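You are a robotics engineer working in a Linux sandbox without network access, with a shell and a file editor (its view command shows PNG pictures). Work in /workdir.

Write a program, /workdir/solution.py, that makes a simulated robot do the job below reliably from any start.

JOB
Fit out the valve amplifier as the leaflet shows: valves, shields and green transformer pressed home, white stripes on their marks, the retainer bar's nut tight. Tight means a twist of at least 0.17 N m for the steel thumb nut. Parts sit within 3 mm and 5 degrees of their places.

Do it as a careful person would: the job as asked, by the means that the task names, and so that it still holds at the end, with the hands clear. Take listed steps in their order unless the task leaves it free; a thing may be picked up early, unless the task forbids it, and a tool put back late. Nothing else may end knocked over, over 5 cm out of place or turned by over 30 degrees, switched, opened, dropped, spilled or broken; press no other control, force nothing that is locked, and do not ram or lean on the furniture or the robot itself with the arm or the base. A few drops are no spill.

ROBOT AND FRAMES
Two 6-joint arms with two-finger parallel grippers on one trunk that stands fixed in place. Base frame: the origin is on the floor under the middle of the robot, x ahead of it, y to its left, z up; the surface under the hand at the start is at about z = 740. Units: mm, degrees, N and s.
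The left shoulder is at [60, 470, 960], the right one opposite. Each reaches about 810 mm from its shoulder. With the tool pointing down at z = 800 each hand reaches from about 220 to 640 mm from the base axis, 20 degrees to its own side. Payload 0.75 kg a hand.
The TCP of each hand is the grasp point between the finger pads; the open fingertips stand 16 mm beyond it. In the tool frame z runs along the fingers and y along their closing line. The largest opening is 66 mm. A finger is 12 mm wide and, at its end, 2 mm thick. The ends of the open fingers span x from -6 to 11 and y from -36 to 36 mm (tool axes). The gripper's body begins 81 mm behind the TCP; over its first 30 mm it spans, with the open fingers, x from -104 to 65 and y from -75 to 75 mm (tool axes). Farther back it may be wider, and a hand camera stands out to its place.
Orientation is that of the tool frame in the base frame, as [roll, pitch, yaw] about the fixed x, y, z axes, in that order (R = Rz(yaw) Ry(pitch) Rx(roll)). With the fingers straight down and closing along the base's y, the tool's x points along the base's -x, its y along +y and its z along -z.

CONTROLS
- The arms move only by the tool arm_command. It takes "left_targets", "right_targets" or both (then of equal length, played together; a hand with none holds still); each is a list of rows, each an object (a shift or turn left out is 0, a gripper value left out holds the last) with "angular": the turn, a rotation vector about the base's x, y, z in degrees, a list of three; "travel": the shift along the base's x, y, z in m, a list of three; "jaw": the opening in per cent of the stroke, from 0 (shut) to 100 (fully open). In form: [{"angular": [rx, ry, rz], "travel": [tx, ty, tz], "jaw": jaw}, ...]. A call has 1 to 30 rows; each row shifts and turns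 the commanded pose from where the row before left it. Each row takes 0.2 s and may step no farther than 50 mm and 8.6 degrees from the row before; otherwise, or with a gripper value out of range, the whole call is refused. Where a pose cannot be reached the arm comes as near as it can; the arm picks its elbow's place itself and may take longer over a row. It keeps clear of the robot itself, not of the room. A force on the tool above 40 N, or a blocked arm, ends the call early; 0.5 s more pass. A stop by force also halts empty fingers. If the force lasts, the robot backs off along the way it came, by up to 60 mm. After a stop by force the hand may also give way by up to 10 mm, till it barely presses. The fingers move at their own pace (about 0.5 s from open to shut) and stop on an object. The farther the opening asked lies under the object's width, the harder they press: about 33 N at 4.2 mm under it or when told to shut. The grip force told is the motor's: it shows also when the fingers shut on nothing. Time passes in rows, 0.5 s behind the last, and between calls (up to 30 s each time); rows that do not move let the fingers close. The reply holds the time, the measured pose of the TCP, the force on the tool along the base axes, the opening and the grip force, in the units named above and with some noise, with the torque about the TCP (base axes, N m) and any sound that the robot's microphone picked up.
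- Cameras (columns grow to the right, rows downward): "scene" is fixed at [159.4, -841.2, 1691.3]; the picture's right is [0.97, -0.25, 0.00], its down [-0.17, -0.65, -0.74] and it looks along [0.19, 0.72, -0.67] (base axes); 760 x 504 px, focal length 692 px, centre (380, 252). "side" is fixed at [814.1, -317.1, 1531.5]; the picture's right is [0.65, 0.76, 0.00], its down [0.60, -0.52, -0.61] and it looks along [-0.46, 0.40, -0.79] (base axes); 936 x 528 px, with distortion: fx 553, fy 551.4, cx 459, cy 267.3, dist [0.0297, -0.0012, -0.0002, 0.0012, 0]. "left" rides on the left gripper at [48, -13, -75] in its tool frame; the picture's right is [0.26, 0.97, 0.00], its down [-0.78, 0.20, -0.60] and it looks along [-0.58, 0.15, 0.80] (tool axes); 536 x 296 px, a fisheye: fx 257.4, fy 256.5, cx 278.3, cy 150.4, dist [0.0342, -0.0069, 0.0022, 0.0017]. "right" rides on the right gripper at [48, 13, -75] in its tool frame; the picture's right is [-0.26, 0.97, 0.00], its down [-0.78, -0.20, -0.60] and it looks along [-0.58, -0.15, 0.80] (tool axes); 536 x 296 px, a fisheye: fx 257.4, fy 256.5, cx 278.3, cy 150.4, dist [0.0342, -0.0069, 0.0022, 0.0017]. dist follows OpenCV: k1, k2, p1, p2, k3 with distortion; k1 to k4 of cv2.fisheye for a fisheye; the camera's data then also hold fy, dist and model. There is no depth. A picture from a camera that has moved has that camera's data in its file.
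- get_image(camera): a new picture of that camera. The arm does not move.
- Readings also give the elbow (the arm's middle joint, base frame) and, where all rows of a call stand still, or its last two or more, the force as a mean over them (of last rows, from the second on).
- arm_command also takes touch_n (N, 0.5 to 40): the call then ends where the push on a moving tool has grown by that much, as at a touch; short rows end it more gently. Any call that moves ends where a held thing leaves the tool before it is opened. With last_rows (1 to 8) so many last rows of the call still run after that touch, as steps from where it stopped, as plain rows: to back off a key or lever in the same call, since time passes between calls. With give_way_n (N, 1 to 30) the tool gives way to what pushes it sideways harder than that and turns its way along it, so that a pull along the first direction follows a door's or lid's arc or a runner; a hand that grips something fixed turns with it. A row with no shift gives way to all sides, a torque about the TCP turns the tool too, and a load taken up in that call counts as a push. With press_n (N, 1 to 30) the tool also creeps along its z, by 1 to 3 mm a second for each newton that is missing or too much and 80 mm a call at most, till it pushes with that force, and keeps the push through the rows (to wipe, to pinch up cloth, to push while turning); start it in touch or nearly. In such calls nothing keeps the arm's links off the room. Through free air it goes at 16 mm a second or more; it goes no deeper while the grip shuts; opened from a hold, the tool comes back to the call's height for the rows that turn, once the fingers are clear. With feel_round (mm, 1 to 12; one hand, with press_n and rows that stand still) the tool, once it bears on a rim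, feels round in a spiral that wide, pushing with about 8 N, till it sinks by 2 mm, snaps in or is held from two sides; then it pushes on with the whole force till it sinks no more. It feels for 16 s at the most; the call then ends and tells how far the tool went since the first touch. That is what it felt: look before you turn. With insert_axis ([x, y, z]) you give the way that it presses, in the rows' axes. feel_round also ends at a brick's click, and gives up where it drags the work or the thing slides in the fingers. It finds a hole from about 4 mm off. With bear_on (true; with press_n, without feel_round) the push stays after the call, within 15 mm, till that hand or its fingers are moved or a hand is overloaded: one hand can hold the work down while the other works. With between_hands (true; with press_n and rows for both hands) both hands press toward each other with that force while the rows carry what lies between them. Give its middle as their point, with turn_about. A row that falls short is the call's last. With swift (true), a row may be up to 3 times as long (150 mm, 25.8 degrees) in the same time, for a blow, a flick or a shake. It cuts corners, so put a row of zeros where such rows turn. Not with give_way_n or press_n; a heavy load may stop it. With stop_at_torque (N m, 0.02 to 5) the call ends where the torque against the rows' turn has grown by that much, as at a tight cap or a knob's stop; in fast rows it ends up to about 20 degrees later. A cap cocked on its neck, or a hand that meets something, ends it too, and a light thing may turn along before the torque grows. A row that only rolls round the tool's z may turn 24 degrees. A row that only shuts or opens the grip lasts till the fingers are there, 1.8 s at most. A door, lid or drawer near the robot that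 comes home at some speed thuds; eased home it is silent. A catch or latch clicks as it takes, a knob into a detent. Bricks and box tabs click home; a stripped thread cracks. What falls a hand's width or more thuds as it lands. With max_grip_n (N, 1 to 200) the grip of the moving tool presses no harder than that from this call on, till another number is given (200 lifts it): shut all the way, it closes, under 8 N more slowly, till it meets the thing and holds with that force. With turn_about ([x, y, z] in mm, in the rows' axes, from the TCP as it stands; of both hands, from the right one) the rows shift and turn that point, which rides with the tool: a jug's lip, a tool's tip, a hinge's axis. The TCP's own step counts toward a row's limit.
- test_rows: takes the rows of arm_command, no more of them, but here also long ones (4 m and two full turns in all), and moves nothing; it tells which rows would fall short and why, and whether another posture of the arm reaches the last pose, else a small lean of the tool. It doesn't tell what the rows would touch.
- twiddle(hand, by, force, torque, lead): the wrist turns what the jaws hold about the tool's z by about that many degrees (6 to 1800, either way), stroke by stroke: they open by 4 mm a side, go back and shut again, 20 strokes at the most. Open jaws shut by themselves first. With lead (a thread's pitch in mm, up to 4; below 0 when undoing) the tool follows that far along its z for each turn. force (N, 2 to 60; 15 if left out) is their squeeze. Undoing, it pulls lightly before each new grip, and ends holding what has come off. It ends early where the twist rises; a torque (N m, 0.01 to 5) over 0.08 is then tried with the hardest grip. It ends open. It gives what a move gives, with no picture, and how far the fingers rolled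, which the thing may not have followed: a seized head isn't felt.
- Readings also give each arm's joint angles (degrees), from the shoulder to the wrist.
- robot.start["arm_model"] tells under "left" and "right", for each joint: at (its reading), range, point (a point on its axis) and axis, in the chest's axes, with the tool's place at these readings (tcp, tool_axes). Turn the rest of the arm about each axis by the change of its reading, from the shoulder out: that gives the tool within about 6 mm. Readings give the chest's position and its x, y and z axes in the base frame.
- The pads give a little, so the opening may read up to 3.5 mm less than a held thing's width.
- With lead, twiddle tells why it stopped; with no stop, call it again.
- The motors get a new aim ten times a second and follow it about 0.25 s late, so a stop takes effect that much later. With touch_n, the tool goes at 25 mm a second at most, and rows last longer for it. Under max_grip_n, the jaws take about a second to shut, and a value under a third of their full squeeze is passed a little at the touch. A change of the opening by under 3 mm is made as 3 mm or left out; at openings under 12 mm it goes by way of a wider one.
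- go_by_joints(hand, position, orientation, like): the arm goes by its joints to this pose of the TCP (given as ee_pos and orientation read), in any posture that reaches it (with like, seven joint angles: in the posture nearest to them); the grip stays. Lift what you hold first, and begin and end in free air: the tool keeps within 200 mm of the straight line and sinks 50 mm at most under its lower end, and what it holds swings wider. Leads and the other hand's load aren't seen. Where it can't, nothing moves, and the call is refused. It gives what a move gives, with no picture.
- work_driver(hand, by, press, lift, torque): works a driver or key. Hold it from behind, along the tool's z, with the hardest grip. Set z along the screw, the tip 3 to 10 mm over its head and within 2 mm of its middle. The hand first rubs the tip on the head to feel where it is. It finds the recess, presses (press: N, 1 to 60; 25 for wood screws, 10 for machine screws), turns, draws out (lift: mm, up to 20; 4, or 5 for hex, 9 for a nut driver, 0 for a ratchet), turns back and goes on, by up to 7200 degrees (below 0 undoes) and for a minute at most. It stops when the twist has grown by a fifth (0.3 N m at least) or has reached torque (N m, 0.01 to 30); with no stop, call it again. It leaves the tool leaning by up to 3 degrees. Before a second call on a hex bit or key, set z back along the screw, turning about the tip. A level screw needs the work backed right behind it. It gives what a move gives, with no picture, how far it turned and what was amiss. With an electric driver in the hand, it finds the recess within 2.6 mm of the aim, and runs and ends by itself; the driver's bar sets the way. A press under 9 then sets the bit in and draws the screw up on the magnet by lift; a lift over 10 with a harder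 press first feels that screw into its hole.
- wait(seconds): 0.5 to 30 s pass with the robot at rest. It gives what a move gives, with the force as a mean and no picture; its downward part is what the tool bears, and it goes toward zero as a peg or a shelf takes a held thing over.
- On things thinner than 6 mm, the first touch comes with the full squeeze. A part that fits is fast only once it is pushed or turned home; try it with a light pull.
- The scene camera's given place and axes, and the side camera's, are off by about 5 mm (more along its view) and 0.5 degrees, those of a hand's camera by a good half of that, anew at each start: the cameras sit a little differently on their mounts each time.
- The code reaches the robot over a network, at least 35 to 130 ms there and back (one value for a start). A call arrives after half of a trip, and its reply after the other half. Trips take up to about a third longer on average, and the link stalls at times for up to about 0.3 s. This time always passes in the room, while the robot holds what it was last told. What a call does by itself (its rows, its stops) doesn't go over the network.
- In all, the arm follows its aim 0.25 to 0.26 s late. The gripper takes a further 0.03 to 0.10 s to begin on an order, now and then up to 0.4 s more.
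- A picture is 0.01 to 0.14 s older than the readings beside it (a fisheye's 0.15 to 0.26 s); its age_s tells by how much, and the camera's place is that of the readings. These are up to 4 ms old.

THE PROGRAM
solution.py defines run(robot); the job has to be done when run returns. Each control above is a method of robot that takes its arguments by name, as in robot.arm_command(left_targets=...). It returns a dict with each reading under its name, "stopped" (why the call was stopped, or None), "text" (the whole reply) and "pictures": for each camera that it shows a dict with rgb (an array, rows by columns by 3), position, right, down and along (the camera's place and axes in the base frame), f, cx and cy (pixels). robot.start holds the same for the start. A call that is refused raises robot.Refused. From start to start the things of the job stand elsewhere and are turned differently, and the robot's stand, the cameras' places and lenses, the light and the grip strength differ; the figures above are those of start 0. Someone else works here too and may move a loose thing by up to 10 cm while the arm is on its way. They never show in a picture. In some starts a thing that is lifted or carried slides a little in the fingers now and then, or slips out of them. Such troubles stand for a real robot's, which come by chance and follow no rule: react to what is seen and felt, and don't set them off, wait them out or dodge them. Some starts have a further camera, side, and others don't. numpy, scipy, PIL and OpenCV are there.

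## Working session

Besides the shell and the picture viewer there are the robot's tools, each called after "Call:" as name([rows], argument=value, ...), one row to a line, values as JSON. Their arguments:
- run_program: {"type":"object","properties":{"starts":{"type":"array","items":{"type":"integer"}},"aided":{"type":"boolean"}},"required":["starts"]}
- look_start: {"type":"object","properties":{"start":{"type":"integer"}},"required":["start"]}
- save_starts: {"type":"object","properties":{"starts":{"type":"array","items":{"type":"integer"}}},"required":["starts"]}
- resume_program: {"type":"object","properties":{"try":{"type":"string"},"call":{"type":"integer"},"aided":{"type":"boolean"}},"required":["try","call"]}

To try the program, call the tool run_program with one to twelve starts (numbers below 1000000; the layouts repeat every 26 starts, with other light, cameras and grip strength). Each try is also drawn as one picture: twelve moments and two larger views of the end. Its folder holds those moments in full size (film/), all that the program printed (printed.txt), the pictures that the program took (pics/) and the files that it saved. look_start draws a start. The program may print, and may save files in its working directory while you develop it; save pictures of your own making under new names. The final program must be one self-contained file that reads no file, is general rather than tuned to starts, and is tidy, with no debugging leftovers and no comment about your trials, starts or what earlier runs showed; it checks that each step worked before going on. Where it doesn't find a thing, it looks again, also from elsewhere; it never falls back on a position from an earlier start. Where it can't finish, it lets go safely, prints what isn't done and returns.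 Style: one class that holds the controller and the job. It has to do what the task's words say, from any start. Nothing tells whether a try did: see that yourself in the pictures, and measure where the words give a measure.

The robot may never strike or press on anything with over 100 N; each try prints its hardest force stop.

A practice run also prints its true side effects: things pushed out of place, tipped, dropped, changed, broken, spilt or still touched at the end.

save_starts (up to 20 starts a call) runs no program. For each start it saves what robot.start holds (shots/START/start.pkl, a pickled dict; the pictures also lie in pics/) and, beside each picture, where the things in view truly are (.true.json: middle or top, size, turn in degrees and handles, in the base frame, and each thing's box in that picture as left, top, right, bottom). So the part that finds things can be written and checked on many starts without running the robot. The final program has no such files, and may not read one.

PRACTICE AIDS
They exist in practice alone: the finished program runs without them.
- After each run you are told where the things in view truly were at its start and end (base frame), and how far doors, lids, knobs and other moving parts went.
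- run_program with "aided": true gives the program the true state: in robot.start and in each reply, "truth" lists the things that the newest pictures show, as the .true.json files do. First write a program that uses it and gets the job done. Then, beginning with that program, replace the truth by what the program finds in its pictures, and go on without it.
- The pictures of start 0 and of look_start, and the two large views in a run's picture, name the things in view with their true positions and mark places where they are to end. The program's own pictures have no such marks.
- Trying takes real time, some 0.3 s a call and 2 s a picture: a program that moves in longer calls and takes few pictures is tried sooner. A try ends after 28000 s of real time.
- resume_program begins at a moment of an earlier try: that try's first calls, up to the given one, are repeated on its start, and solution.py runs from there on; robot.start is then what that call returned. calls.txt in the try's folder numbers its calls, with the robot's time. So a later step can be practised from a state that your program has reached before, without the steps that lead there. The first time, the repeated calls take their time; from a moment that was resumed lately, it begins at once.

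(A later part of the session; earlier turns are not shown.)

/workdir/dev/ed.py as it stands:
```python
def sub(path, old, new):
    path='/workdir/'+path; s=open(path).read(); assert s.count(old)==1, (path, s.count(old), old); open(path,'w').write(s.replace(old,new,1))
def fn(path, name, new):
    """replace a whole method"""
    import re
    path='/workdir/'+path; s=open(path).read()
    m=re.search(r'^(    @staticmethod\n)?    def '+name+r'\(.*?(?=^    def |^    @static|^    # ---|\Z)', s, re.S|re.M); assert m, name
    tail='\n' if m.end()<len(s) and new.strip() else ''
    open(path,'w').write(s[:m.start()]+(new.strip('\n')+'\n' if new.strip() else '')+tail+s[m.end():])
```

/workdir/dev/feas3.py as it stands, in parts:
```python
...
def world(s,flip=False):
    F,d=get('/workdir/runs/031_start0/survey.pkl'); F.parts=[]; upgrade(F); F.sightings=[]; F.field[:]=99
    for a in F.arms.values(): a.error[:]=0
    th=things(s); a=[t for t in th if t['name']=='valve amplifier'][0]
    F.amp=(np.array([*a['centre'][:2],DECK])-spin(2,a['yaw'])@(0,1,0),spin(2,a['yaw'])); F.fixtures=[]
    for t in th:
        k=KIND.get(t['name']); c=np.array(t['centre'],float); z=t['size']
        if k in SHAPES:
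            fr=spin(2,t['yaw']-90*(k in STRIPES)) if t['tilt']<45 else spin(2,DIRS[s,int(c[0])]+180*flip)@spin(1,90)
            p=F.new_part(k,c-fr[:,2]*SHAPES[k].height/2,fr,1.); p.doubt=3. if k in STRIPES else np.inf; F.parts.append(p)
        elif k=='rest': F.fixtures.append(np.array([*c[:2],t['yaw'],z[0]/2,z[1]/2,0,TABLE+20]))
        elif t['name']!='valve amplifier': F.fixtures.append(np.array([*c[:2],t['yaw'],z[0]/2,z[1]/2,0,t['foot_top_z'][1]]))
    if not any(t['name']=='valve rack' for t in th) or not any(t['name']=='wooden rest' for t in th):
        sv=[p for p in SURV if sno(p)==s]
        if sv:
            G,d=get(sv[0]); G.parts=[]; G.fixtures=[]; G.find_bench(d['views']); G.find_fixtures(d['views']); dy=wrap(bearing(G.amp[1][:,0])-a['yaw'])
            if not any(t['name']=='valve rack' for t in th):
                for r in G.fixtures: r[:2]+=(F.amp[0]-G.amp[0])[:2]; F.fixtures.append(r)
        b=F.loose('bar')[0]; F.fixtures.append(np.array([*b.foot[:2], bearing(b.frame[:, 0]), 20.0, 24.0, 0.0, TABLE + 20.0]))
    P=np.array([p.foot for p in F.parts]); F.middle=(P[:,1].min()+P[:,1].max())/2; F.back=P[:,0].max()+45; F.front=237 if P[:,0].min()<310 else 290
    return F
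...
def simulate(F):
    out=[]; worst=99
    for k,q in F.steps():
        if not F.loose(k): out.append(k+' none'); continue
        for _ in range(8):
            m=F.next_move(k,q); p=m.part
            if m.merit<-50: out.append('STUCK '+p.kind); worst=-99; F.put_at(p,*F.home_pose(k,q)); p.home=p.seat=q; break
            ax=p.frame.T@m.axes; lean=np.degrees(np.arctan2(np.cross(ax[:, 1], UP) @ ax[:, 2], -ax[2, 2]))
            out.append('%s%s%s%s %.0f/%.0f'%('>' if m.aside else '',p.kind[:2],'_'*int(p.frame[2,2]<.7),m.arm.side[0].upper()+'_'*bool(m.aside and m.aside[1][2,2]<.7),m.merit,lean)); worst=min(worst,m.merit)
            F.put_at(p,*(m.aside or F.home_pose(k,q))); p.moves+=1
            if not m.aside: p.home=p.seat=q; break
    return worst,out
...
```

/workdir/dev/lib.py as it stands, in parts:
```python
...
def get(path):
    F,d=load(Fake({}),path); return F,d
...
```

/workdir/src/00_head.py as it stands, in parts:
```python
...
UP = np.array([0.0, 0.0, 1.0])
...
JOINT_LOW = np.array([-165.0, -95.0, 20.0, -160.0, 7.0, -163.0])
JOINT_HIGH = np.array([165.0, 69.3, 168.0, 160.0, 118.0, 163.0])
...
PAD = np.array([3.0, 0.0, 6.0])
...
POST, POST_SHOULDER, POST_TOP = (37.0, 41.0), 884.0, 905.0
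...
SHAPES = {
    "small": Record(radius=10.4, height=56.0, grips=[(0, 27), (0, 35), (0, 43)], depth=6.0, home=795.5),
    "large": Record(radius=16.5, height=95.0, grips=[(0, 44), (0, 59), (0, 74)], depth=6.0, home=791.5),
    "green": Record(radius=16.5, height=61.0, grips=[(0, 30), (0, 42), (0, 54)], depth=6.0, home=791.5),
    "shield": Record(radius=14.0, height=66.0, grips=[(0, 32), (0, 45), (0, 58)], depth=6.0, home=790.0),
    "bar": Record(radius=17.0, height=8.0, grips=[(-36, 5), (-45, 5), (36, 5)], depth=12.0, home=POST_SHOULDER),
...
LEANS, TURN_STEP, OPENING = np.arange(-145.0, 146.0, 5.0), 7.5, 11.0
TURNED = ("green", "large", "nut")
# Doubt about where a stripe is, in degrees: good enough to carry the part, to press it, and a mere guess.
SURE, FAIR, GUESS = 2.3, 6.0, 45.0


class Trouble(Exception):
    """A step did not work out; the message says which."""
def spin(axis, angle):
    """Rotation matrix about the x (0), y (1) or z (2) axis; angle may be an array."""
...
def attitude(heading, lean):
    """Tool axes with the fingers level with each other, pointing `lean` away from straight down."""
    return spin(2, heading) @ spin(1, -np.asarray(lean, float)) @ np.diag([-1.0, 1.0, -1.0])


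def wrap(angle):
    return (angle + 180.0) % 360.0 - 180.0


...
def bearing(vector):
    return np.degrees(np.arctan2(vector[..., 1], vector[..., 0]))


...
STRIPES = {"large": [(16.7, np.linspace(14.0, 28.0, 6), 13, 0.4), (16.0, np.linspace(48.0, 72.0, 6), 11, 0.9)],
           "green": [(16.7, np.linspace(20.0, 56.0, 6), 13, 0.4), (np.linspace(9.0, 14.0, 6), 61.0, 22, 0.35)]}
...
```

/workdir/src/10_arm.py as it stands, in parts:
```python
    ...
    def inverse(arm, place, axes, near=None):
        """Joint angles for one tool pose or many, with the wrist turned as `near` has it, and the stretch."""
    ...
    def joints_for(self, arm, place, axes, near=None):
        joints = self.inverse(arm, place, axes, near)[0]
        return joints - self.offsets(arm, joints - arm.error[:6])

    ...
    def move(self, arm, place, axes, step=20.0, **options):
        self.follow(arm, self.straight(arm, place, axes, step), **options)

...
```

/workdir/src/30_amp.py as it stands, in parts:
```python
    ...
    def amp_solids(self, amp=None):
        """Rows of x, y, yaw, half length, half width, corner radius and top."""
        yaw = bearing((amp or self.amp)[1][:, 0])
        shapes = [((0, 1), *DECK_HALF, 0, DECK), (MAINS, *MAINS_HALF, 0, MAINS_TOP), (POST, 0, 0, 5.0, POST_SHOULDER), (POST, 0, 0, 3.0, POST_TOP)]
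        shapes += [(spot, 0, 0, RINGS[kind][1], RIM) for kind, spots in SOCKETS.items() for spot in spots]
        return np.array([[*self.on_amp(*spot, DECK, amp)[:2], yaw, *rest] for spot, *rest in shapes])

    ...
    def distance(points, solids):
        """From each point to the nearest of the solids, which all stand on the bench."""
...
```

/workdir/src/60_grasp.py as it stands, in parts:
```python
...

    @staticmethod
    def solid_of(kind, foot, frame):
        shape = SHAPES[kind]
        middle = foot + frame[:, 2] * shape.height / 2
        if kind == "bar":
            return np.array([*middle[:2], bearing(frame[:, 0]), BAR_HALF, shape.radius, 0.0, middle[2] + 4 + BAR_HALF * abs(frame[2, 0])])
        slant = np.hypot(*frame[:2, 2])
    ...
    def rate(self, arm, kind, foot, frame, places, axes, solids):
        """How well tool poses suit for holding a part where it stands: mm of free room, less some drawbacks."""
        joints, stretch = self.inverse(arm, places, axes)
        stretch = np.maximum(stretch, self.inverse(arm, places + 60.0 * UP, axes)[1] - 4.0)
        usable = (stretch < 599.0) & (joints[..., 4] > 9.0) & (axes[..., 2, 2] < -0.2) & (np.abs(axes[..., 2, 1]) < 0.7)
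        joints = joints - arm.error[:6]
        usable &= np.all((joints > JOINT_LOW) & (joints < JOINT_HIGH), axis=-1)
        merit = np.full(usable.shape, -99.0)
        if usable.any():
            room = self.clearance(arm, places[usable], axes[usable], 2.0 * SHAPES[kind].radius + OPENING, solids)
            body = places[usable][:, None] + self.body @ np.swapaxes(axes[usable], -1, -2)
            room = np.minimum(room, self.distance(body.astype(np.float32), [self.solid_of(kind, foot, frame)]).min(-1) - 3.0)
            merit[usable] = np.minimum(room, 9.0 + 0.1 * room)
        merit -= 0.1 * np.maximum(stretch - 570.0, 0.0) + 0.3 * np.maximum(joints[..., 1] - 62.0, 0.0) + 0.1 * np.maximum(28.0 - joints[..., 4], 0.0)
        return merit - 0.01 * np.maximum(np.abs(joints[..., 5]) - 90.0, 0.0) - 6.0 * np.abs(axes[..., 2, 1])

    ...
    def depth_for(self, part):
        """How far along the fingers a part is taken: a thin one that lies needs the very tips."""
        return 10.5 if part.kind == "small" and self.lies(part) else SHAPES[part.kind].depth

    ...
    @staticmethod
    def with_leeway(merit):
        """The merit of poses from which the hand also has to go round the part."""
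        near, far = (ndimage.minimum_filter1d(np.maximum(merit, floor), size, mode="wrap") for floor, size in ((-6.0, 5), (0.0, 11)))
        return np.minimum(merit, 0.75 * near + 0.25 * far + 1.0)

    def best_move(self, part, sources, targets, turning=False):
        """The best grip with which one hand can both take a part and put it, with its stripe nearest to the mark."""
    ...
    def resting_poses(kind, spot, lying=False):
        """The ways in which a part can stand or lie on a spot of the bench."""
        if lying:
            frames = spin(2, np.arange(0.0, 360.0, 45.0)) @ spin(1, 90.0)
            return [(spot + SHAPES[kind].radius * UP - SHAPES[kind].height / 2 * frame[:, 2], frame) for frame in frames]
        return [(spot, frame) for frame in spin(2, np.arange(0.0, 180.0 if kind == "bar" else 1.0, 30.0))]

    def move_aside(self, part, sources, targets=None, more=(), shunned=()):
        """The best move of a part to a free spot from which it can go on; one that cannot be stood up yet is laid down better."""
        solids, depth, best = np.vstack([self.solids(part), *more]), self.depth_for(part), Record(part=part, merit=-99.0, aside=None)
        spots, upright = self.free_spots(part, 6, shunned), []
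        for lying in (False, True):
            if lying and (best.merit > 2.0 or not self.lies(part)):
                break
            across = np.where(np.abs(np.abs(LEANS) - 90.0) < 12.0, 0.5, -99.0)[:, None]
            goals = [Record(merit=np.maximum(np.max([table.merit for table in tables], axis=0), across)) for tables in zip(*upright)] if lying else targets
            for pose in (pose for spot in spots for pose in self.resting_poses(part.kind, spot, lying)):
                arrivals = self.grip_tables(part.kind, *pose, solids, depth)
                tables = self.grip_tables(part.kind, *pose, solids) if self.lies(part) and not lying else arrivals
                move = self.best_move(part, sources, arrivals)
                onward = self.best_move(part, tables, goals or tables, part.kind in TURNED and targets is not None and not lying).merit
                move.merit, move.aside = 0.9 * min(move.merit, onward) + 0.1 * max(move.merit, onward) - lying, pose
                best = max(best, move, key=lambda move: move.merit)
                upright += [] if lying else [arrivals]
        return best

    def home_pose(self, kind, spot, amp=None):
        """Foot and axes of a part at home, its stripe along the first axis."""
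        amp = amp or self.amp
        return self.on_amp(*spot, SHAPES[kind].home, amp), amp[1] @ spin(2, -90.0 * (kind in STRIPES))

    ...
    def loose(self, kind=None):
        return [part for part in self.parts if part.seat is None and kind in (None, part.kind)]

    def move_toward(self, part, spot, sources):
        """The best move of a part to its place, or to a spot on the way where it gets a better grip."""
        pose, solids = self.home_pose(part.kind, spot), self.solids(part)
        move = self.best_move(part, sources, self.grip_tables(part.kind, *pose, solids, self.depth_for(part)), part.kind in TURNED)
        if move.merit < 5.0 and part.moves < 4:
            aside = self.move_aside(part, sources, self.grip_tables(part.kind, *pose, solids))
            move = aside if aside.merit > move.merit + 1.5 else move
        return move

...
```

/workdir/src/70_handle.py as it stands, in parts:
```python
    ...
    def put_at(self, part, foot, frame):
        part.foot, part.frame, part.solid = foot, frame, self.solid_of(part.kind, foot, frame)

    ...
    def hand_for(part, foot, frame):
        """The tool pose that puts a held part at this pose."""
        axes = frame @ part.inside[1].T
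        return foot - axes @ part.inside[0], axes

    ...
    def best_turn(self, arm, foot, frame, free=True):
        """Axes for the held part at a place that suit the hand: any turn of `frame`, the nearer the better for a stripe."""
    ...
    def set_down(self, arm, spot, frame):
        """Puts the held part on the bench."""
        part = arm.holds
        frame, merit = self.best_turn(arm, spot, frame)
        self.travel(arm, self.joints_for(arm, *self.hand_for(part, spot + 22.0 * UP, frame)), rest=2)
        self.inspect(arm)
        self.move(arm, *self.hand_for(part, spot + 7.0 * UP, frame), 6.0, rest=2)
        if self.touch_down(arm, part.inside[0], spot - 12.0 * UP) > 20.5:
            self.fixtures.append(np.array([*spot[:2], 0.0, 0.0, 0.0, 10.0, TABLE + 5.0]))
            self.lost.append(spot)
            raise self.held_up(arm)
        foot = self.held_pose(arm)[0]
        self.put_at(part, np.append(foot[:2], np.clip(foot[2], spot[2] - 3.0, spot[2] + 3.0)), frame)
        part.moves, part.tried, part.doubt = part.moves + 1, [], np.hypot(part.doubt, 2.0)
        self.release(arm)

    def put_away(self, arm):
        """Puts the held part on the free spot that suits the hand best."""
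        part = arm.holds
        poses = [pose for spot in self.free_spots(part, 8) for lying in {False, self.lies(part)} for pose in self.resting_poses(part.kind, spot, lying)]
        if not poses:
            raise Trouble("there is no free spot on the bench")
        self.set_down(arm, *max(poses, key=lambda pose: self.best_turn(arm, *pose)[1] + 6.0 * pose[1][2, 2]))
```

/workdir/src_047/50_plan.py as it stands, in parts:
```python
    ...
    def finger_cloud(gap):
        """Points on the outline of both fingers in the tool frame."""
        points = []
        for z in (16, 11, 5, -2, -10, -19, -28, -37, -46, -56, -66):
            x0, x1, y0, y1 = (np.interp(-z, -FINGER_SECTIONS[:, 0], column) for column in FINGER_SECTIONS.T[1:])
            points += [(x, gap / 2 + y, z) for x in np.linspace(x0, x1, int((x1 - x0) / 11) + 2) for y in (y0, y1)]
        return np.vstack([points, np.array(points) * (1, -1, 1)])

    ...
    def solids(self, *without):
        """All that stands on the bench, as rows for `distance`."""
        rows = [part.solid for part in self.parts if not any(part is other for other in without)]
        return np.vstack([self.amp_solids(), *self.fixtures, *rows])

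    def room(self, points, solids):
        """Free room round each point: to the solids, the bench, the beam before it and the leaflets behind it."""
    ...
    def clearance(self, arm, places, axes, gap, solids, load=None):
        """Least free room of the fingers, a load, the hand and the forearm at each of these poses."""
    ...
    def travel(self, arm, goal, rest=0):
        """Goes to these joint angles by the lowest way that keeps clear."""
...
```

```bash
cd /workdir/dev; export PYTHONPATH=$PYTHONPATH:.; cat > t41.py <<'EOF'
from feas3 import *
F=world(3); nut=F.loose('nut')[0]; F.parts=[nut]; print(nut.foot,F.back,F.amp_solids()[:2])
arm=F.arms['left']
for back in (F.back,700):
 F.back=back
 for roll in (0,-10,-20,-30,-45,-60,10,20,30,45,60):
  H,L=np.meshgrid(np.arange(-180,180,5.),np.arange(-60,61,2.5)); H=H.ravel(); L=L.ravel()
  axes=spin(2,H)@spin(0,roll)@attitude(0.,L); places=nut.foot+11*UP-axes@(3,0,12.)
  j,st=F.inverse(arm,places,axes); ok=(st<602)&np.all((j>JOINT_LOW)&(j<JOINT_HIGH),1)
  if not ok.any(): continue
  body=places[ok][:,None]+F.body@np.swapaxes(axes[ok],-1,-2); room=F.room(body,F.solids(nut)).min(-1)-6
  b=np.argsort(-room)[:3]; print(roll,[(H[ok][i],L[ok][i],int(st[ok][i]),round(float(room[i]),1)) for i in b])
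EOF
python3 t41.py | cut -c1-220 | sed 's/np.float64//g'
```

```text
[635. 158. 740.] 723.0 [[502.   114.   -89.   111.7   74.5    0.   790.  ]
 [540.65 191.69 -89.    31.    28.     0.   850.  ]]
0 [((-55.0), (20.0), 592, -10.3), ((-55.0), (22.5), 585, -12.7), ((125.0), (-17.5), 595, -13.2)]
-10 [((-50.0), (25.0), 589, -8.6), ((25.0), (15.0), 594, -10.4), ((-50.0), (27.5), 581, -10.4)]
-20 [((-45.0), (27.5), 588, -8.4), ((75.0), (-40.0), 584, -8.9), ((50.0), (-10.0), 594, -9.3)]
-30 [((60.0), (-32.5), 583, -6.3), ((65.0), (-37.5), 580, -6.6), ((70.0), (-42.5), 576, -7.0)]
-45 [((5.0), (2.5), 582, -8.2), ((15.0), (-5.0), 583, -8.8), ((10.0), (0.0), 578, -9.7)]
-60 [((15.0), (0.0), 556, -14.8), ((10.0), (2.5), 562, -15.2), ((15.0), (-2.5), 564, -15.4)]
10 [((130.0), (-22.5), 592, -11.1), ((130.0), (-25.0), 584, -11.7), ((-65.0), (15.0), 591, -12.2)]
20 [((135.0), (-25.0), 591, -8.5), ((-95.0), (55.0), 572, -10.5), ((135.0), (-27.5), 583, -11.1)]
30 [((140.0), (-27.5), 586, -6.9), ((-115.0), (37.5), 577, -9.3), ((145.0), (-25.0), 584, -9.6)]
45 [((150.0), (-27.5), 578, -1.2), ((150.0), (-30.0), 570, -2.4), ((145.0), (-32.5), 575, -3.8)]
60 [((-170.0), (0.0), 565, -14.9), ((-175.0), (-5.0), 563, -16.0), ((-175.0), (-7.5), 555, -16.7)]
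0 [((-55.0), (20.0), 592, -10.3), ((-55.0), (22.5), 585, -12.7), ((125.0), (-17.5), 595, -13.2)]
-10 [((-50.0), (25.0), 589, -8.6), ((25.0), (15.0), 594, -10.4), ((-50.0), (27.5), 581, -10.4)]
-20 [((-45.0), (27.5), 588, -8.4), ((75.0), (-40.0), 584, -8.9), ((50.0), (-10.0), 594, -9.3)]
-30 [((65.0), (-35.0), 576, -8.3), ((60.0), (-30.0), 579, -8.8), ((55.0), (-27.5), 585, -8.9)]
-45 [((-40.0), (40.0), 571, -10.4), ((-35.0), (35.0), 572, -10.9), ((15.0), (-2.5), 575, -11.3)]
-60 [((15.0), (0.0), 556, -14.8), ((10.0), (2.5), 562, -15.2), ((20.0), (-5.0), 558, -16.0)]
10 [((130.0), (-22.5), 592, -11.1), ((130.0), (-25.0), 584, -11.7), ((-65.0), (15.0), 591, -12.2)]
20 [((135.0), (-25.0), 591, -8.5), ((-95.0), (55.0), 572, -10.5), ((135.0), (-27.5), 583, -11.1)]
30 [((140.0), (-27.5), 586, -6.9), ((-115.0), (37.5), 577, -9.3), ((145.0), (-25.0), 584, -9.6)]
45 [((150.0), (-27.5), 578, -1.2), ((150.0), (-30.0), 570, -2.4), ((145.0), (-32.5), 575, -3.8)]
60 [((-170.0), (0.0), 565, -14.9), ((-175.0), (-5.0), 563, -16.0), ((-175.0), (-7.5), 555, -16.7)]
```

```bash
cd /workdir/dev; export PYTHONPATH=$PYTHONPATH:.; python3 - <<'EOF'
from ed import *
sub('src/60_grasp.py','''            body = places[usable][:, None] + self.body @ np.swapaxes(axes[usable], -1, -2)
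            room = np.minimum(room, self.distance(body.astype(np.float32), [self.solid_of(kind, foot, frame)]).min(-1) - 3.0)
''','''            body, fingers = (places[usable][:, None] + cloud @ np.swapaxes(axes[usable], -1, -2) for cloud in (self.body, self.finger_cloud(gap)))
            room = np.minimum(room, self.distance(body, [self.solid_of(kind, foot, frame)]).min(-1) - 3.0)
            room = np.minimum(room, 3.0 * self.distance(fingers, self.amp_solids()[2:4]).min(-1) - 8.0)
''')
sub('src/60_grasp.py','''        merit = np.full(usable.shape, -99.0)
        if usable.any():
            room = self.clearance(arm, places[usable], axes[usable], 2.0 * SHAPES[kind].radius + OPENING, solids)
''','''        merit, gap = np.full(usable.shape, -99.0), 2.0 * SHAPES[kind].radius + OPENING
        if usable.any():
            room = self.clearance(arm, places[usable], axes[usable], gap, solids)
''')
fn('src/60_grasp.py','with_leeway','''    @staticmethod
    def with_leeway(merit, turn=90.0):
        """The merit of poses from which the hand also has to go this far round the part."""
        near, far = (ndimage.minimum_filter1d(np.maximum(merit, floor), size, mode="wrap") for floor, size in ((-6.0, 5), (0.0, 11)))
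        return merit - np.clip(np.abs(turn) / 25.0, 0.3, 1.0) * np.maximum(merit - 0.75 * near - 0.25 * far - 1.0, 0.0) - 0.012 * np.abs(turn)
''')
EOF
cat ed.py; grep -n "with_leeway" -B1 -A1 ../src/*.py
```

```text
def sub(path, old, new):
    path='/workdir/'+path; s=open(path).read(); assert s.count(old)==1, (path, s.count(old), old); open(path,'w').write(s.replace(old,new,1))
def fn(path, name, new):
    """replace a whole method"""
    import re
    path='/workdir/'+path; s=open(path).read()
    m=re.search(r'^(    @staticmethod\n)?    def '+name+r'\(.*?(?=^    def |^    @static|^    # ---|\Z)', s, re.S|re.M); assert m, name
    tail='\n' if m.end()<len(s) and new.strip() else ''
    open(path,'w').write(s[:m.start()]+(new.strip('\n')+'\n' if new.strip() else '')+tail+s[m.end():])
../src/60_grasp.py-67-    @staticmethod
../src/60_grasp.py:68:    def with_leeway(merit, turn=90.0):
../src/60_grasp.py-69-        """The merit of poses from which the hand also has to go this far round the part."""
--
../src/60_grasp.py-76-        for source, target in zip(sources, targets):
../src/60_grasp.py:77:            taking, putting = source.merit[..., None], (self.with_leeway(target.merit) if turning else target.merit)[..., None, :]
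../src/60_grasp.py-78-            merit = 0.9 * np.minimum(taking, putting) + 0.1 * np.maximum(taking, putting)
--
../src/60_grasp.py-88-        for table in tables if part.kind in TURNED else ():
../src/60_grasp.py:89:            table.merit = self.with_leeway(table.merit)
../src/60_grasp.py-90-        return self.best_move(part, tables, tables)
--
../src/60_grasp.py-143-            merits = [table.merit for table in self.grip_tables(step[0], *self.home_pose(*step), solids)]
../src/60_grasp.py:144:            return max((self.with_leeway(merit) if step[0] in TURNED else merit).max() for merit in merits)
../src/60_grasp.py-145-
--
../src/70_handle.py-238-        if part.kind in TURNED and not free:
../src/70_handle.py:239:            merit = self.with_leeway(merit) - 0.012 * np.abs(turns) * (part.kind in STRIPES)
../src/70_handle.py-240-        return frames[merit.argmax()], merit.max()
```

```bash
cd /workdir/dev; export PYTHONPATH=$PYTHONPATH:.; python3 - <<'EOF'
from ed import *
sub('src/60_grasp.py',''' - 1.0, 0.0) - 0.012 * np.abs(turn)
''',''' - 1.0, 0.0)
''')
fn('src/60_grasp.py','best_move','''    def best_move(self, part, sources, targets, doubt=None):
        """The best grip with which one hand can both take a part and put it; one that is then turned has a `doubt` about its stripe."""
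        moves, turns = [], np.arange(0.0, 360.0, TURN_STEP)
        turns = np.abs(wrap(turns[:, None] - turns)) * (part.kind in STRIPES)
        for source, target in zip(sources, targets):
            taking, putting = source.merit[..., None], target.merit[..., None, :]
            putting = putting if doubt is None else self.with_leeway(putting, turns + doubt)
            merit = 0.9 * np.minimum(taking, putting) + 0.1 * np.maximum(taking, putting) - (0.0 if doubt is None else 0.012 * turns)
            index = np.unravel_index(merit.argmax(), merit.shape)
            moves.append(Record(part=part, merit=merit[index], arm=source.arm, place=source.places[index[:3]], axes=source.axes[index[:3]], aside=None))
        return max(moves, key=lambda move: move.merit)
''')
sub('src/60_grasp.py','''            table.merit = self.with_leeway(table.merit)
''','''            table.merit = self.with_leeway(table.merit, part.doubt + 10.0)
''')
sub('src/60_grasp.py','''self.best_move(part, tables, goals or tables, part.kind in TURNED and targets is not None and not lying).merit''','''self.best_move(part, tables, goals or tables, TURNED.get(part.kind) if targets and not lying else None).merit''')
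sub('src/60_grasp.py','''self.depth_for(part)), part.kind in TURNED)''','''self.depth_for(part)), part.doubt if part.kind in TURNED else None)''')
sub('src/00_head.py','''TURNED = ("green", "large", "nut")
# Doubt about where a stripe is, in degrees: good enough to carry the part, to press it, and a mere guess.
SURE, FAIR, GUESS = 2.3, 6.0, 45.0
''','''# Doubt about where a stripe is, in degrees: good enough to carry the part, to press it, and a mere guess.
SURE, FAIR, GUESS = 2.3, 6.0, 45.0
# The parts that are turned in their seats, and by how much at the least.
TURNED = {"green": SURE, "large": SURE, "nut": 90.0}
''')
fn('src/60_grasp.py','resting_poses','''    def resting_poses(self, kind, spot, lying=False):
        """The ways in which a part can stand or lie on a spot of the bench; a stripe had best point as it will at home."""
        if lying:
            frames = spin(2, np.arange(0.0, 360.0, 45.0)) @ spin(1, 90.0)
            return [(spot + SHAPES[kind].radius * UP - SHAPES[kind].height / 2 * frame[:, 2], frame) for frame in frames]
        return [(spot, frame) for frame in self.home_pose(kind, POST)[1] @ spin(2, np.arange(0.0, 180.0 if kind == "bar" else 1.0, 30.0))]
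''')
sub('src/70_handle.py','''        if part.kind in TURNED and not free:
            merit = self.with_leeway(merit) - 0.012 * np.abs(turns) * (part.kind in STRIPES)
        return''','''        if part.kind in TURNED and not free:
            merit = self.with_leeway(merit, np.abs(turns) + part.doubt)
        if part.kind in STRIPES:
            merit = merit - 0.012 * np.abs(turns)
        return''')
sub('src/70_handle.py','''        frame, merit = self.best_turn(arm, spot, frame)
        self.travel(arm, self.joints_for(arm, *self.hand_for(part, spot + 22.0 * UP, frame)), rest=2)''','''        unread = part.kind in STRIPES and part.doubt > FAIR and frame[2, 2] > 0.7
        frame = self.best_turn(arm, spot, spin(2, 180.0) if unread else frame)[0]
        self.travel(arm, self.joints_for(arm, *self.hand_for(part, spot + 22.0 * UP, frame)), rest=2)''')
EOF
python3 - <<'EOF'
import re
s=open('/workdir/dev/feas3.py').read()
s=s.replace("F.put_at(p,*(m.aside or F.home_pose(k,q))); p.moves+=1","""dest=m.aside or F.home_pose(k,q)
            if p.kind in STRIPES:
                m.arm.holds=p; p.inside=((p.foot-m.place)@m.axes,m.axes.T@p.frame); fr,mm=F.best_turn(m.arm,*dest,bool(m.aside)); m.arm.holds=None
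                out[-1]+='(%.0f h%.0f)'%(bearing(dest[1].T@fr[:,0]),(m.place+m.axes@PAD-p.foot)[2]); dest=(dest[0],fr) if m.aside else dest
            F.put_at(p,*dest); p.moves+=1""").replace("p.doubt=3. if k in STRIPES else np.inf","p.doubt=2. if k in STRIPES else GUESS")
open('/workdir/dev/feas3.py','w').write(s)
EOF
(python3 feas3.py 10 0 2 4 5 7 8 9 11 12 13 > /tmp/f1.txt 2>&1 &) ; python3 feas3.py 16 14 17 18 19 20 21 22 23 24 25 > /tmp/f2.txt 2>&1; cat /tmp/f1.txt /tmp/f2.txt
```

```text
Still running in the background as job /tmp/bash_jobs.1000/705efc371818 (pid 12486).
```

```bash
cat /tmp/f1.txt /tmp/f2.txt; cat /tmp/bash_jobs.1000/705efc371818/stderr
```

```text
10 70s yaw-13 WORST 1.3 >laR 2/30(-15 h44) | >laR 2/30(-0 h59) | >laR 2/15(-0 h74) | laL 1/55(-0 h74) | laL 9/40(-0 h59) | grR 10/35(-0 h54) | smR 10/25 | smR 10/15 | smR 11/15 | shR 8/25 | shR 9/20 | shR 9/15 | >baR 3/0 | baL 3/40 | nuR 2/45
0 66s yaw-93 WORST 4.4 >laR 11/25(-45 h59) | >laR 9/35(128 h44) | laL 10/20(-0 h59) | smR 8/45 | laR 10/25(15 h44) | grR 10/15(-0 h42) | smR 9/30 | smL 11/15 | shL 9/15 | shL 9/15 | shL 9/15 | baL 6/30 | nuL 4/25
2 49s yaw-89 WORST 5.9 laR 8/45(15 h44) | grL 9/-5(-45 h42) | smL 9/20 | smL 10/10 | smL 10/15 | laL 9/35(-68 h59) | shL 8/30 | shL 9/15 | shL 9/15 | baL 6/15 | nuL 6/10
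4 259s yaw-89 WORST 2.9 smL 11/15 | >laR 10/35(128 h59) | smR 3/50 | >laR 10/25(128 h74) | >shR 11/15 | >sm_R_ 6/85 | sm_R 3/60 | grR 11/15(0 h54) | >laR 10/20(-7 h59) | laL 9/20(7 h74) | laR 10/20(-45 h59) | shR 9/15 | shL 9/15 | shL 9/15 | baR 6/30 | nuR 4/25
5 64s yaw88 WORST 4.8 >grR 9/20(-7 h54) | grL 9/25(0 h42) | smR 9/45 | smR 9/20 | smR 10/10 | laR 10/20(-45 h59) | laL 9/20(90 h59) | shR 7/40 | shR 9/30 | shR 9/30 | baR 6/20 | nuR 5/25
7 53s yaw170 WORST 6.4 >laR 10/30(22 h74) | laL 10/0(-0 h74) | smL 10/10 | smL 9/35 | smL 10/15 | grL 8/30(112 h54) | laL 11/15(-0 h74) | >shR 9/45 | shL 9/15 | shL 9/5 | shL 9/15 | baL 6/15 | nuL 7/0
8 34s yaw73 WORST 5.0 smL 9/20 | grL 6/50(-135 h42) | smL 9/25 | laR 5/40(90 h59) | smR 10/40 | laL 5/55(128 h44) | shL 6/-20 | shL 6/-25 | shR 9/40 | baL 6/15 | nuL 7/5
9 53s yaw-93 WORST 4.6 laR 9/40(128 h44) | smR 10/35 | grR 5/55(-0 h54) | smR 7/30 | smL 9/40 | >laR 10/25(68 h74) | laL 10/15(-0 h74) | shL 9/15 | shL 9/15 | shL 9/15 | baL 6/20 | nuL 5/20
11 45s yaw-65 WORST 4.8 >laR 8/25(-0 h59) | laL 8/30(-0 h74) | grR 9/35(-75 h42) | smR 8/50 | smL 10/20 | smL 10/10 | laL 10/15(60 h59) | shL 9/15 | shL 9/15 | shL 9/15 | baL 6/20 | nuL 5/25
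12 57s yaw-90 WORST 4.9 laR 9/40(7 h44) | grR 8/45(-68 h42) | smL 10/20 | smL 10/40 | smL 11/15 | >laR 5/55(0 h59) | >shL 6/50 | laL 10/20(-15 h59) | shL 9/15 | shL 9/15 | shL 9/15 | baL 6/25 | nuL 5/20
16 74s yaw-176 WORST 3.9 >laR 6/45(90 h44) | >laR 6/15(-15 h59) | laR 5/65(-0 h59) | >smR 9/35 | smL 9/35 | smL 10/25 | >smR 10/15 | smL 10/15 | laR 10/30(-0 h44) | grL 10/15(-0 h42) | shL 8/35 | shL 9/25 | shL 9/15 | baL 6/40 | nuL 4/35
14 80s yaw-82 WORST 2.5 laR 10/40(0 h44) | >laR 5/60(15 h74) | laL 9/30(0 h59) | smR 10/20 | grR 10/15(0 h42) | smL 10/15 | >sm_R 3/65 | smR 7/60 | shL 9/20 | shL 9/15 | shL 9/15 | >baR 4/0 | baL 3/35 | nuR 3/40
17 70s yaw-174 WORST 6.2 laL 7/20(-68 h74) | >smR 11/35 | >sm_R 7/50 | smL 10/10 | smL 10/10 | smL 7/40 | grL 9/-5(15 h54) | laR 10/40(-0 h44) | shL 9/15 | shL 9/5 | shL 9/15 | baL 6/15 | nuL 6/10
18 152s yaw-88 WORST 2.9 laL 7/40(7 h74) | grL 11/15(-0 h42) | smL 10/15 | >smR 3/60 | smL 10/15 | >baL 7/0 | sm_L 4/-70 | laL 8/40(-0 h59) | shL 8/15 | shL 9/15 | >shR 6/50 | shL 9/15 | baL 6/5 | nuL 7/5
19 71s yaw-90 WORST 3.3 >shR 3/40 | laR 7/30(-45 h74) | smR 11/15 | smR 10/10 | smL 10/15 | grR 10/20(0 h42) | laR 11/15(0 h59) | shR 9/15 | shL 9/15 | shL 9/15 | baR 6/15 | nuR 6/15
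20 67s yaw-94 WORST 3.0 smR 9/40 | laR 8/40(-150 h44) | grR 10/15(-0 h42) | smL 11/15 | >smR 3/-15 | smL 11/15 | >laR 11/15(-0 h59) | laL 11/15(-0 h59) | shL 8/20 | shL 9/15 | shL 9/15 | baL 6/20 | nuL 5/20
21 53s yaw-90 WORST 4.2 smL 4/25 | grR 11/15(0 h54) | laR 10/30(-30 h44) | smL 9/25 | smL 10/15 | >laR 9/50(38 h44) | laL 10/15(0 h74) | shL 9/15 | shL 9/15 | shL 9/15 | baL 6/20 | nuL 5/20
22 48s yaw-90 WORST 6.2 laR 7/45(112 h44) | grR 6/50(-38 h42) | smL 7/10 | smL 9/35 | smL 10/5 | laL 9/35(-68 h59) | shL 9/15 | shL 9/15 | shL 9/15 | baL 6/15 | nuL 7/5
23 51s yaw-90 WORST 5.0 smR 10/20 | grR 11/15(0 h42) | laR 9/35(82 h59) | smR 8/50 | smL 9/15 | >laL 6/45(-120 h74) | laL 10/15(-68 h59) | shL 9/15 | shL 9/15 | shL 9/15 | baL 6/20 | nuL 5/20
24 50s yaw-97 WORST 3.0 >laR 7/40(-82 h59) | >laR 7/30(0 h44) | laL 7/40(0 h59) | laR 10/40(0 h44) | smR 10/30 | smL 10/20 | grR 10/20(0 h42) | >smR 11/15 | smL 10/15 | shR 8/30 | shL 9/25 | shL 9/15 | baR 5/50 | nuR 3/45
25 48s yaw-95 WORST 3.9 laR 5/60(8 h44) | smR 10/15 | laR 5/-55(75 h74) | grR 11/15(-0 h42) | smR 9/30 | smL 10/20 | shR 9/15 | shL 9/15 | shL 9/15 | baR 6/35 | nuR 4/35
```

```bash
cd /workdir; awk '/#204 next_move/,/#325 next_move/' runs/048_start42/printed.txt | grep -v "^dump" | cut -c1-200 | head -60; awk '/#622 next_move/,/END/' runs/048_start42/printed.txt | grep -v "^dump" | cut -c1-200 | head -50
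```

```text
  #204 next_move(0) ==== small (-78.0, -41.0): small at [446.,-81.,740.] left merit 9.5 lean 35 head -68 h 43 aside None t 350
  #209 confirm(0) v0 score 0.88 moved [0.1,-0.9,-0.3] z 740.0 tilt [0.,0.1]
  #215 confirm(0) v1 score 0.91 moved [-0.,-0.4,0.3] z 740.2 tilt [0.1,0.2]
  #218 inspect(1) v2 share 0.76/0.76 change [0.1,-0.4,0.1,0.5,-0.] gap 19.6
  #220 inspect(1) v3 share 0.70/0.70 change [0.1,0.2,0.,-0.,-0.] gap 19.6
  #220 sight_again(0) fit 0.70 share 0.82 n 75 off [-0.8,0.5,0.1] [0.,0.3,0.1] | true-est (tool x,y,z) [-2.3,0.4,1.1] tilt 1 est [-0.1,-0.5]
  #222 inspect(1) v4 share 0.73/0.73 change [0.1,0.4,-0.6,-0.1,-0.] gap 19.6
  #222 sight_again(0) fit 0.73 share 0.78 n 115 off [-0.7,0.4,0.4] [0.1,0.4,0.2] | true-est (tool x,y,z) [-2.1,0.4,1.4] tilt 0 est [-0.1,-0.1]
  #227 aim_over(4) [1.1,-0.7,5.3]
  #231 touch_down(4) [-0.2,-0.9,2.7]
  #235 seek(4) True [-1.2,1.5,-5.4]
  #237 touch_down(2) [0.3,-0.3,0.7]
  #239 touch_down(2) [0.5,-0.3,2.]
  #247 press(8) False [-3.9,1.8,-5.1] turn -97.7 from -97.5
  advance raised: the small valve did not snap in
small valve: the small valve did not snap in
   STOPPED 248 stopped in row 2 (left hand): the force on the tool passed its limit at 40 N (the readings
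small valve: the left arm was stopped: stopped in row 2 (left hand): the force on the tool passed its limit at 40 N (the readings are from after the stop); the commanded pose is now the measured one
  #250 inspect(1) v5 share 0.49/0.55 change [0.1,-0.6,1.1,-0.1,-0.] gap 19.6
  #252 inspect(1) v0 share 0.51/0.63 change [0.1,-0.4,0.9,0.,-0.] gap 19.6
  #252 sight_again(0) fit 0.63 share 0.81 n 74 off [-0.8,0.6,0.3] [-0.2,0.1,0.] | true-est (tool x,y,z) [1.,0.9,5.1] tilt 12 est [-0.8,0.6]
  #254 inspect(1) v1 share 0.58/0.58 change [-0.1,-0.1,0.1,-0.2,0.1] gap 19.6
  #254 sight_again(0) fit 0.58 share 0.77 n 111 off [-0.6,0.3,0.3] [-0.1,0.4,0.1] | true-est (tool x,y,z) [1.1,0.6,5.6] tilt 14 est [0.3,-0.3]
  #262 aim_over(7) [1.8,-0.2,6.]
  #264 touch_down(2) [-2.8,1.,-1.2]
  #266 touch_down(2) [1.9,-1.5,2.]
  #268 touch_down(2) [2.6,0.2,2.2]
  #275 press(7) False [-10.2,7.4,-22.5] turn -98.0 from -97.6
  advance raised: the small valve did not snap in
small valve: the small valve did not snap in
  #277 inspect(1) v2 share 0.37/0.47 change [0.1,-0.7,1.,-1.7,-0.] gap 19.6
  #279 inspect(1) v0 share 0.28/0.29 change [0.1,-0.4,1.6,-0.,0.] gap 19.6
  #287 touch_down(7) [0.2,2.1,-4.3]
  #290 advance(13) state vaam:822/-176 lava:840/-177
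  #290 next_move(0) ==== small (-26.0, -41.0): small at [379.,-94.,741.] left merit 9.8 lean 25 head -41 h 35 aside None t 470
  #293 confirm(0) v0 score 1.08 moved [-0.7,-0.,-1.2] z 739.9 tilt [-0.2,0.]
  #299 confirm(0) v1 score 1.01 moved [0.1,-0.3,-0.2] z 739.8 tilt [-0.2,0.3]
  #303 inspect(1) v2 share 0.77/0.77 change [0.,-0.2,0.1,-0.3,-0.] gap 19.6
  #305 inspect(1) v3 share 0.68/0.75 change [0.1,-0.3,-0.2,-0.7,-0.] gap 19.6
  #305 sight_again(0) fit 0.75 share 0.93 n 152 off [0.,-0.,-0.4] [-0.5,-0.3,0.] | true-est (tool x,y,z) [-0.4,0.2,1.6] tilt 1 est [-0.8,0.]
  #307 inspect(1) v4 share 0.72/0.76 change [0.1,-0.2,-0.1,0.4,-0.1] gap 19.6
  #307 sight_again(0) fit 0.76 share 0.89 n 255 off [-0.,-0.1,-0.5] [-0.5,-0.3,0.1] | true-est (tool x,y,z) [-0.9,0.4,1.] tilt 0 est [0.8,0.9]
  #310 aim_over(2) [0.9,-0.7,4.1]
  #313 touch_down(3) [-1.3,0.1,2.3]
  #314 seek(1) True [-0.3,0.5,-4.3]
  #315 touch_down(1) [1.1,-0.5,0.3]
  #317 touch_down(2) [0.1,-0.2,1.9]
   HEARD 322 ['heard: snap']
  #322 press(5) True [-1.1,0.2,-1.4] turn 165.3 from 165.4
  #325 advance(35) state vaam:822/-176 lava:840/-177 smva:824
  #325 next_move(0) ==== small (26.0, -41.0): small at [445.,-79.,737.] left merit 9.9 lean 40 head -23 h 43 aside None t 518
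  #622 next_move(0) ==== shield (-78.0, -41.0): shield at [395.,149.,740.] left merit 7.9 lean 35 head 13 h 58 aside None t 989
  #625 confirm(0) v0 score 1.17 moved [-1.4,-0.9,0.6] z 740.1 tilt [0.4,0.3]
  #631 settle(1) MISS [1.5,-0.6,-0.1]
  #632 confirm(0) v1 score 1.22 moved [-0.9,-0.3,0.6] z 740.7 tilt [0.3,0.3]
  #636 inspect(1) v2 share 0.97/0.97 change [0.1,-0.2,-0.2,0.3,-0.] gap 27.6
  #638 inspect(1) v3 share 0.98/0.98 change [0.,-0.4,-0.3,0.2,-0.] gap 27.6
  sight_again raised: the amplifier is not where it was
  advance raised: the amplifier is not where it was
shield: the amplifier is not where it was
  #640 inspect(1) v4 share 0.95/0.93 change [0.,0.,-0.1,0.2,0.] gap 27.6
  #678 confirm(0) v8 score 1.14 moved [0.,0.6,-1.6] z 750.1 tilt [0.1,-0.6]
  #678 confirm(0) v9 score 1.21 moved [-0.3,0.1,0.2] z 739.4 tilt [0.,0.5]
  #678 confirm(0) v14 score 0.91 moved [0.4,-0.7,0.7] z 740.1 tilt [-0.1,0.5]
  #678 confirm(0) v9 score 1.08 moved [0.,0.9,-1.] z 738.5 tilt [0.1,0.]
  #678 look_again(38) bar[333.,-149.,750.]1.14 shield[320.,28.,739.]1.21 shield[608.,53.,903.]1.22 shield[313.,217.,740.]0.91 nut[371.,30.,739.]1.08
  #680 inspect(1) v16 share 0.97/0.97 change [0.,-0.6,0.,0.1,0.] gap 27.3
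  sight_again raised: the amplifier is not where it was
  advance raised: the amplifier is not where it was
shield: the amplifier is not where it was
  #682 inspect(1) v17 share 0.90/0.90 change [0.1,-0.3,0.,0.1,-0.] gap 27.3
  #720 confirm(0) v8 score 1.11 moved [0.5,-0.6,-0.6] z 749.5 tilt [0.2,-0.6]
  #720 confirm(0) v9 score 1.22 moved [0.6,0.1,-1.] z 738.4 tilt [-0.2,0.5]
  #720 confirm(0) v9 score 1.00 moved [0.1,-0.5,0.5] z 739.0 tilt [0.1,0.1]
  #720 look_again(38) bar[334.,-149.,749.]1.11 shield[321.,28.,738.]1.22 shield[604.,57.,904.]1.22 shield[313.,217.,740.]0.91 nut[371.,30.,739.]1.00
  #722 inspect(1) v16 share 0.90/0.90 change [0.1,-0.2,-0.3,0.2,-0.] gap 27.3
  #726 touch_down(3) [0.1,-0.3,13.5]
  #729 advance(47) state vaam:822/-176 lava:840/-176 lava:840/-177 smva:824 smva:824 smva:824 grtr:823/-176
  #729 next_move(0) ==== shield (-78.0, -41.0): shield at [321.,28.,738.] left merit 7.9 lean 35 head -97 h 58 aside None t 1124
  #732 confirm(0) v0 score 1.21 moved [-1.3,-1.2,1.7] z 740.0 tilt [-0.,0.4]
  #737 confirm(0) v1 score 1.32 moved [0.1,2.6,1.6] z 741.7 tilt [0.,0.5]
  #742 inspect(1) v2 share 0.98/0.98 change [0.2,-0.2,1.2,0.4,0.] gap 27.3
  #744 inspect(1) v3 share 0.97/0.97 change [0.1,-0.3,0.5,0.4,0.] gap 27.3
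  #744 sight_again(0) fit 0.97 share 0.90 n 18 off [0.,-0.7,0.4] [0.1,0.6,0.2] | true-est (tool x,y,z) [3.9,0.,-0.2] tilt 0 est [1.1,-0.4]
  #746 inspect(1) v4 share 0.85/0.85 change [0.1,-0.2,1.,0.4,0.] gap 27.3
  #746 sight_again(0) fit 0.85 share 0.95 n 20 off [0.2,-0.5,0.2] [0.1,0.6,0.2] | true-est (tool x,y,z) [3.4,0.8,-1.2] tilt 1 est [0.5,-0.1]
  #751 aim_over(4) [0.2,-0.7,6.]
  #753 touch_down(2) [-0.4,-0.5,-1.3]
  #757 settle(1) MISS [-0.7,-0.,0.1]
   HEARD 758 ['heard: pop']
   SUSPECTS [('small', (-78.0, -41.0))]
  #762 touch_down(5) [0.2,0.,-1.4]
  #763 touch_down(1) [0.6,-0.2,0.4]
  advance raised: a small valve popped out under its shield
shield: a small valve popped out under its shield
  #765 inspect(1) v5 share 0.91/0.90 change [0.1,-0.8,1.2,0.6,0.1] gap 27.3
Traceback (most recent call last):
  File "solution.py", line 2407, in run
    F.work()
    ~~~~~~^^
  File "solution.py", line 2098, in work
```

```bash
cd /workdir/dev; export PYTHONPATH=$PYTHONPATH:.; cat tr5.py; python3 tr5.py 048_start42 222 262 | cut -c1-200
```

```text
from lib import *
import re
run=sys.argv[1]; a,b=int(sys.argv[2]),int(sys.argv[3])
D=[(n,int(c)) for n,c in re.findall(r'dump (\S+) call (\d+)',open(f'/workdir/runs/{run}/printed.txt').read())]
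name=next(n for n,c in D if c>=b); F,d=get(f'/workdir/runs/{run}/{name}.pkl'); print(name)
V=[v for v in d['views']]; ins=None; amp=None
imgs=[e for e in d['log'] if e[1]=='get_image']
for (n,_,kw,r),v in zip(imgs,V):
    if n<=a and getattr(v,'held',None): ins=((v.held[1]-v.tool[0])@v.tool[1], v.tool[1].T@v.held[2]); tag=v.tag
    if n<=a and getattr(v,'amp',None): amp=v.amp
print('view',tag); f=lambda v,n=1:' '.join(f'%6.{n}f'%x for x in v)
for n,name,kw,r in d['log']:
    if n>b or n<a: continue
    if name=='get_image':
        T=r.get('truth') or []; print(n,'image',[(t['name'][:7],t['centre'],t['tilt']) for t in T if t['centre'][2]>815 and 'ampl' not in t['name']]); continue
    side='left' if 'left_targets' in kw else 'right'; arm=F.arms[side]
    F.take_readings(r); P,A=F.tool_pose(arm); rows=kw.get(arm.side+'_targets',[]); foot=P+A@ins[0]
    q=min([s for v in SOCKETS.values() for s in v]+[POST],key=lambda s:np.linalg.norm(F.on_amp(*s,DECK,amp)[:2]-foot[:2])); R=spin(2,bearing(A[:,1])-90)
    rel=(foot-F.on_amp(*q,RIM,amp))@R; up=(A@ins[1])[:,2]-amp[1][:,2]
    print(n,side[0],'%2d'%len(rows),'cmd',f(sum(np.array(x['travel'])*1000 for x in rows)@R),'| foot',f(rel),'tilt',f(np.degrees(up@R)[:2]),'| Fz %5.1f'%r[side+'_force'][2],'| tq/k',f(tq_of(F,arm)/STIFFNESS,2),'gap',arm.gap,*[l for l in r['text'].split('\n') if 'heard' in l], (r['stopped'] or '')[:30])
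m6Traceback (most recent call last):
  File "/workdir/dev/tr5.py", line 11, in <module>
    print('view',tag); f=lambda v,n=1:' '.join(f'%6.{n}f'%x for x in v)
                 ^^^
NameError: name 'tag' is not defined
```

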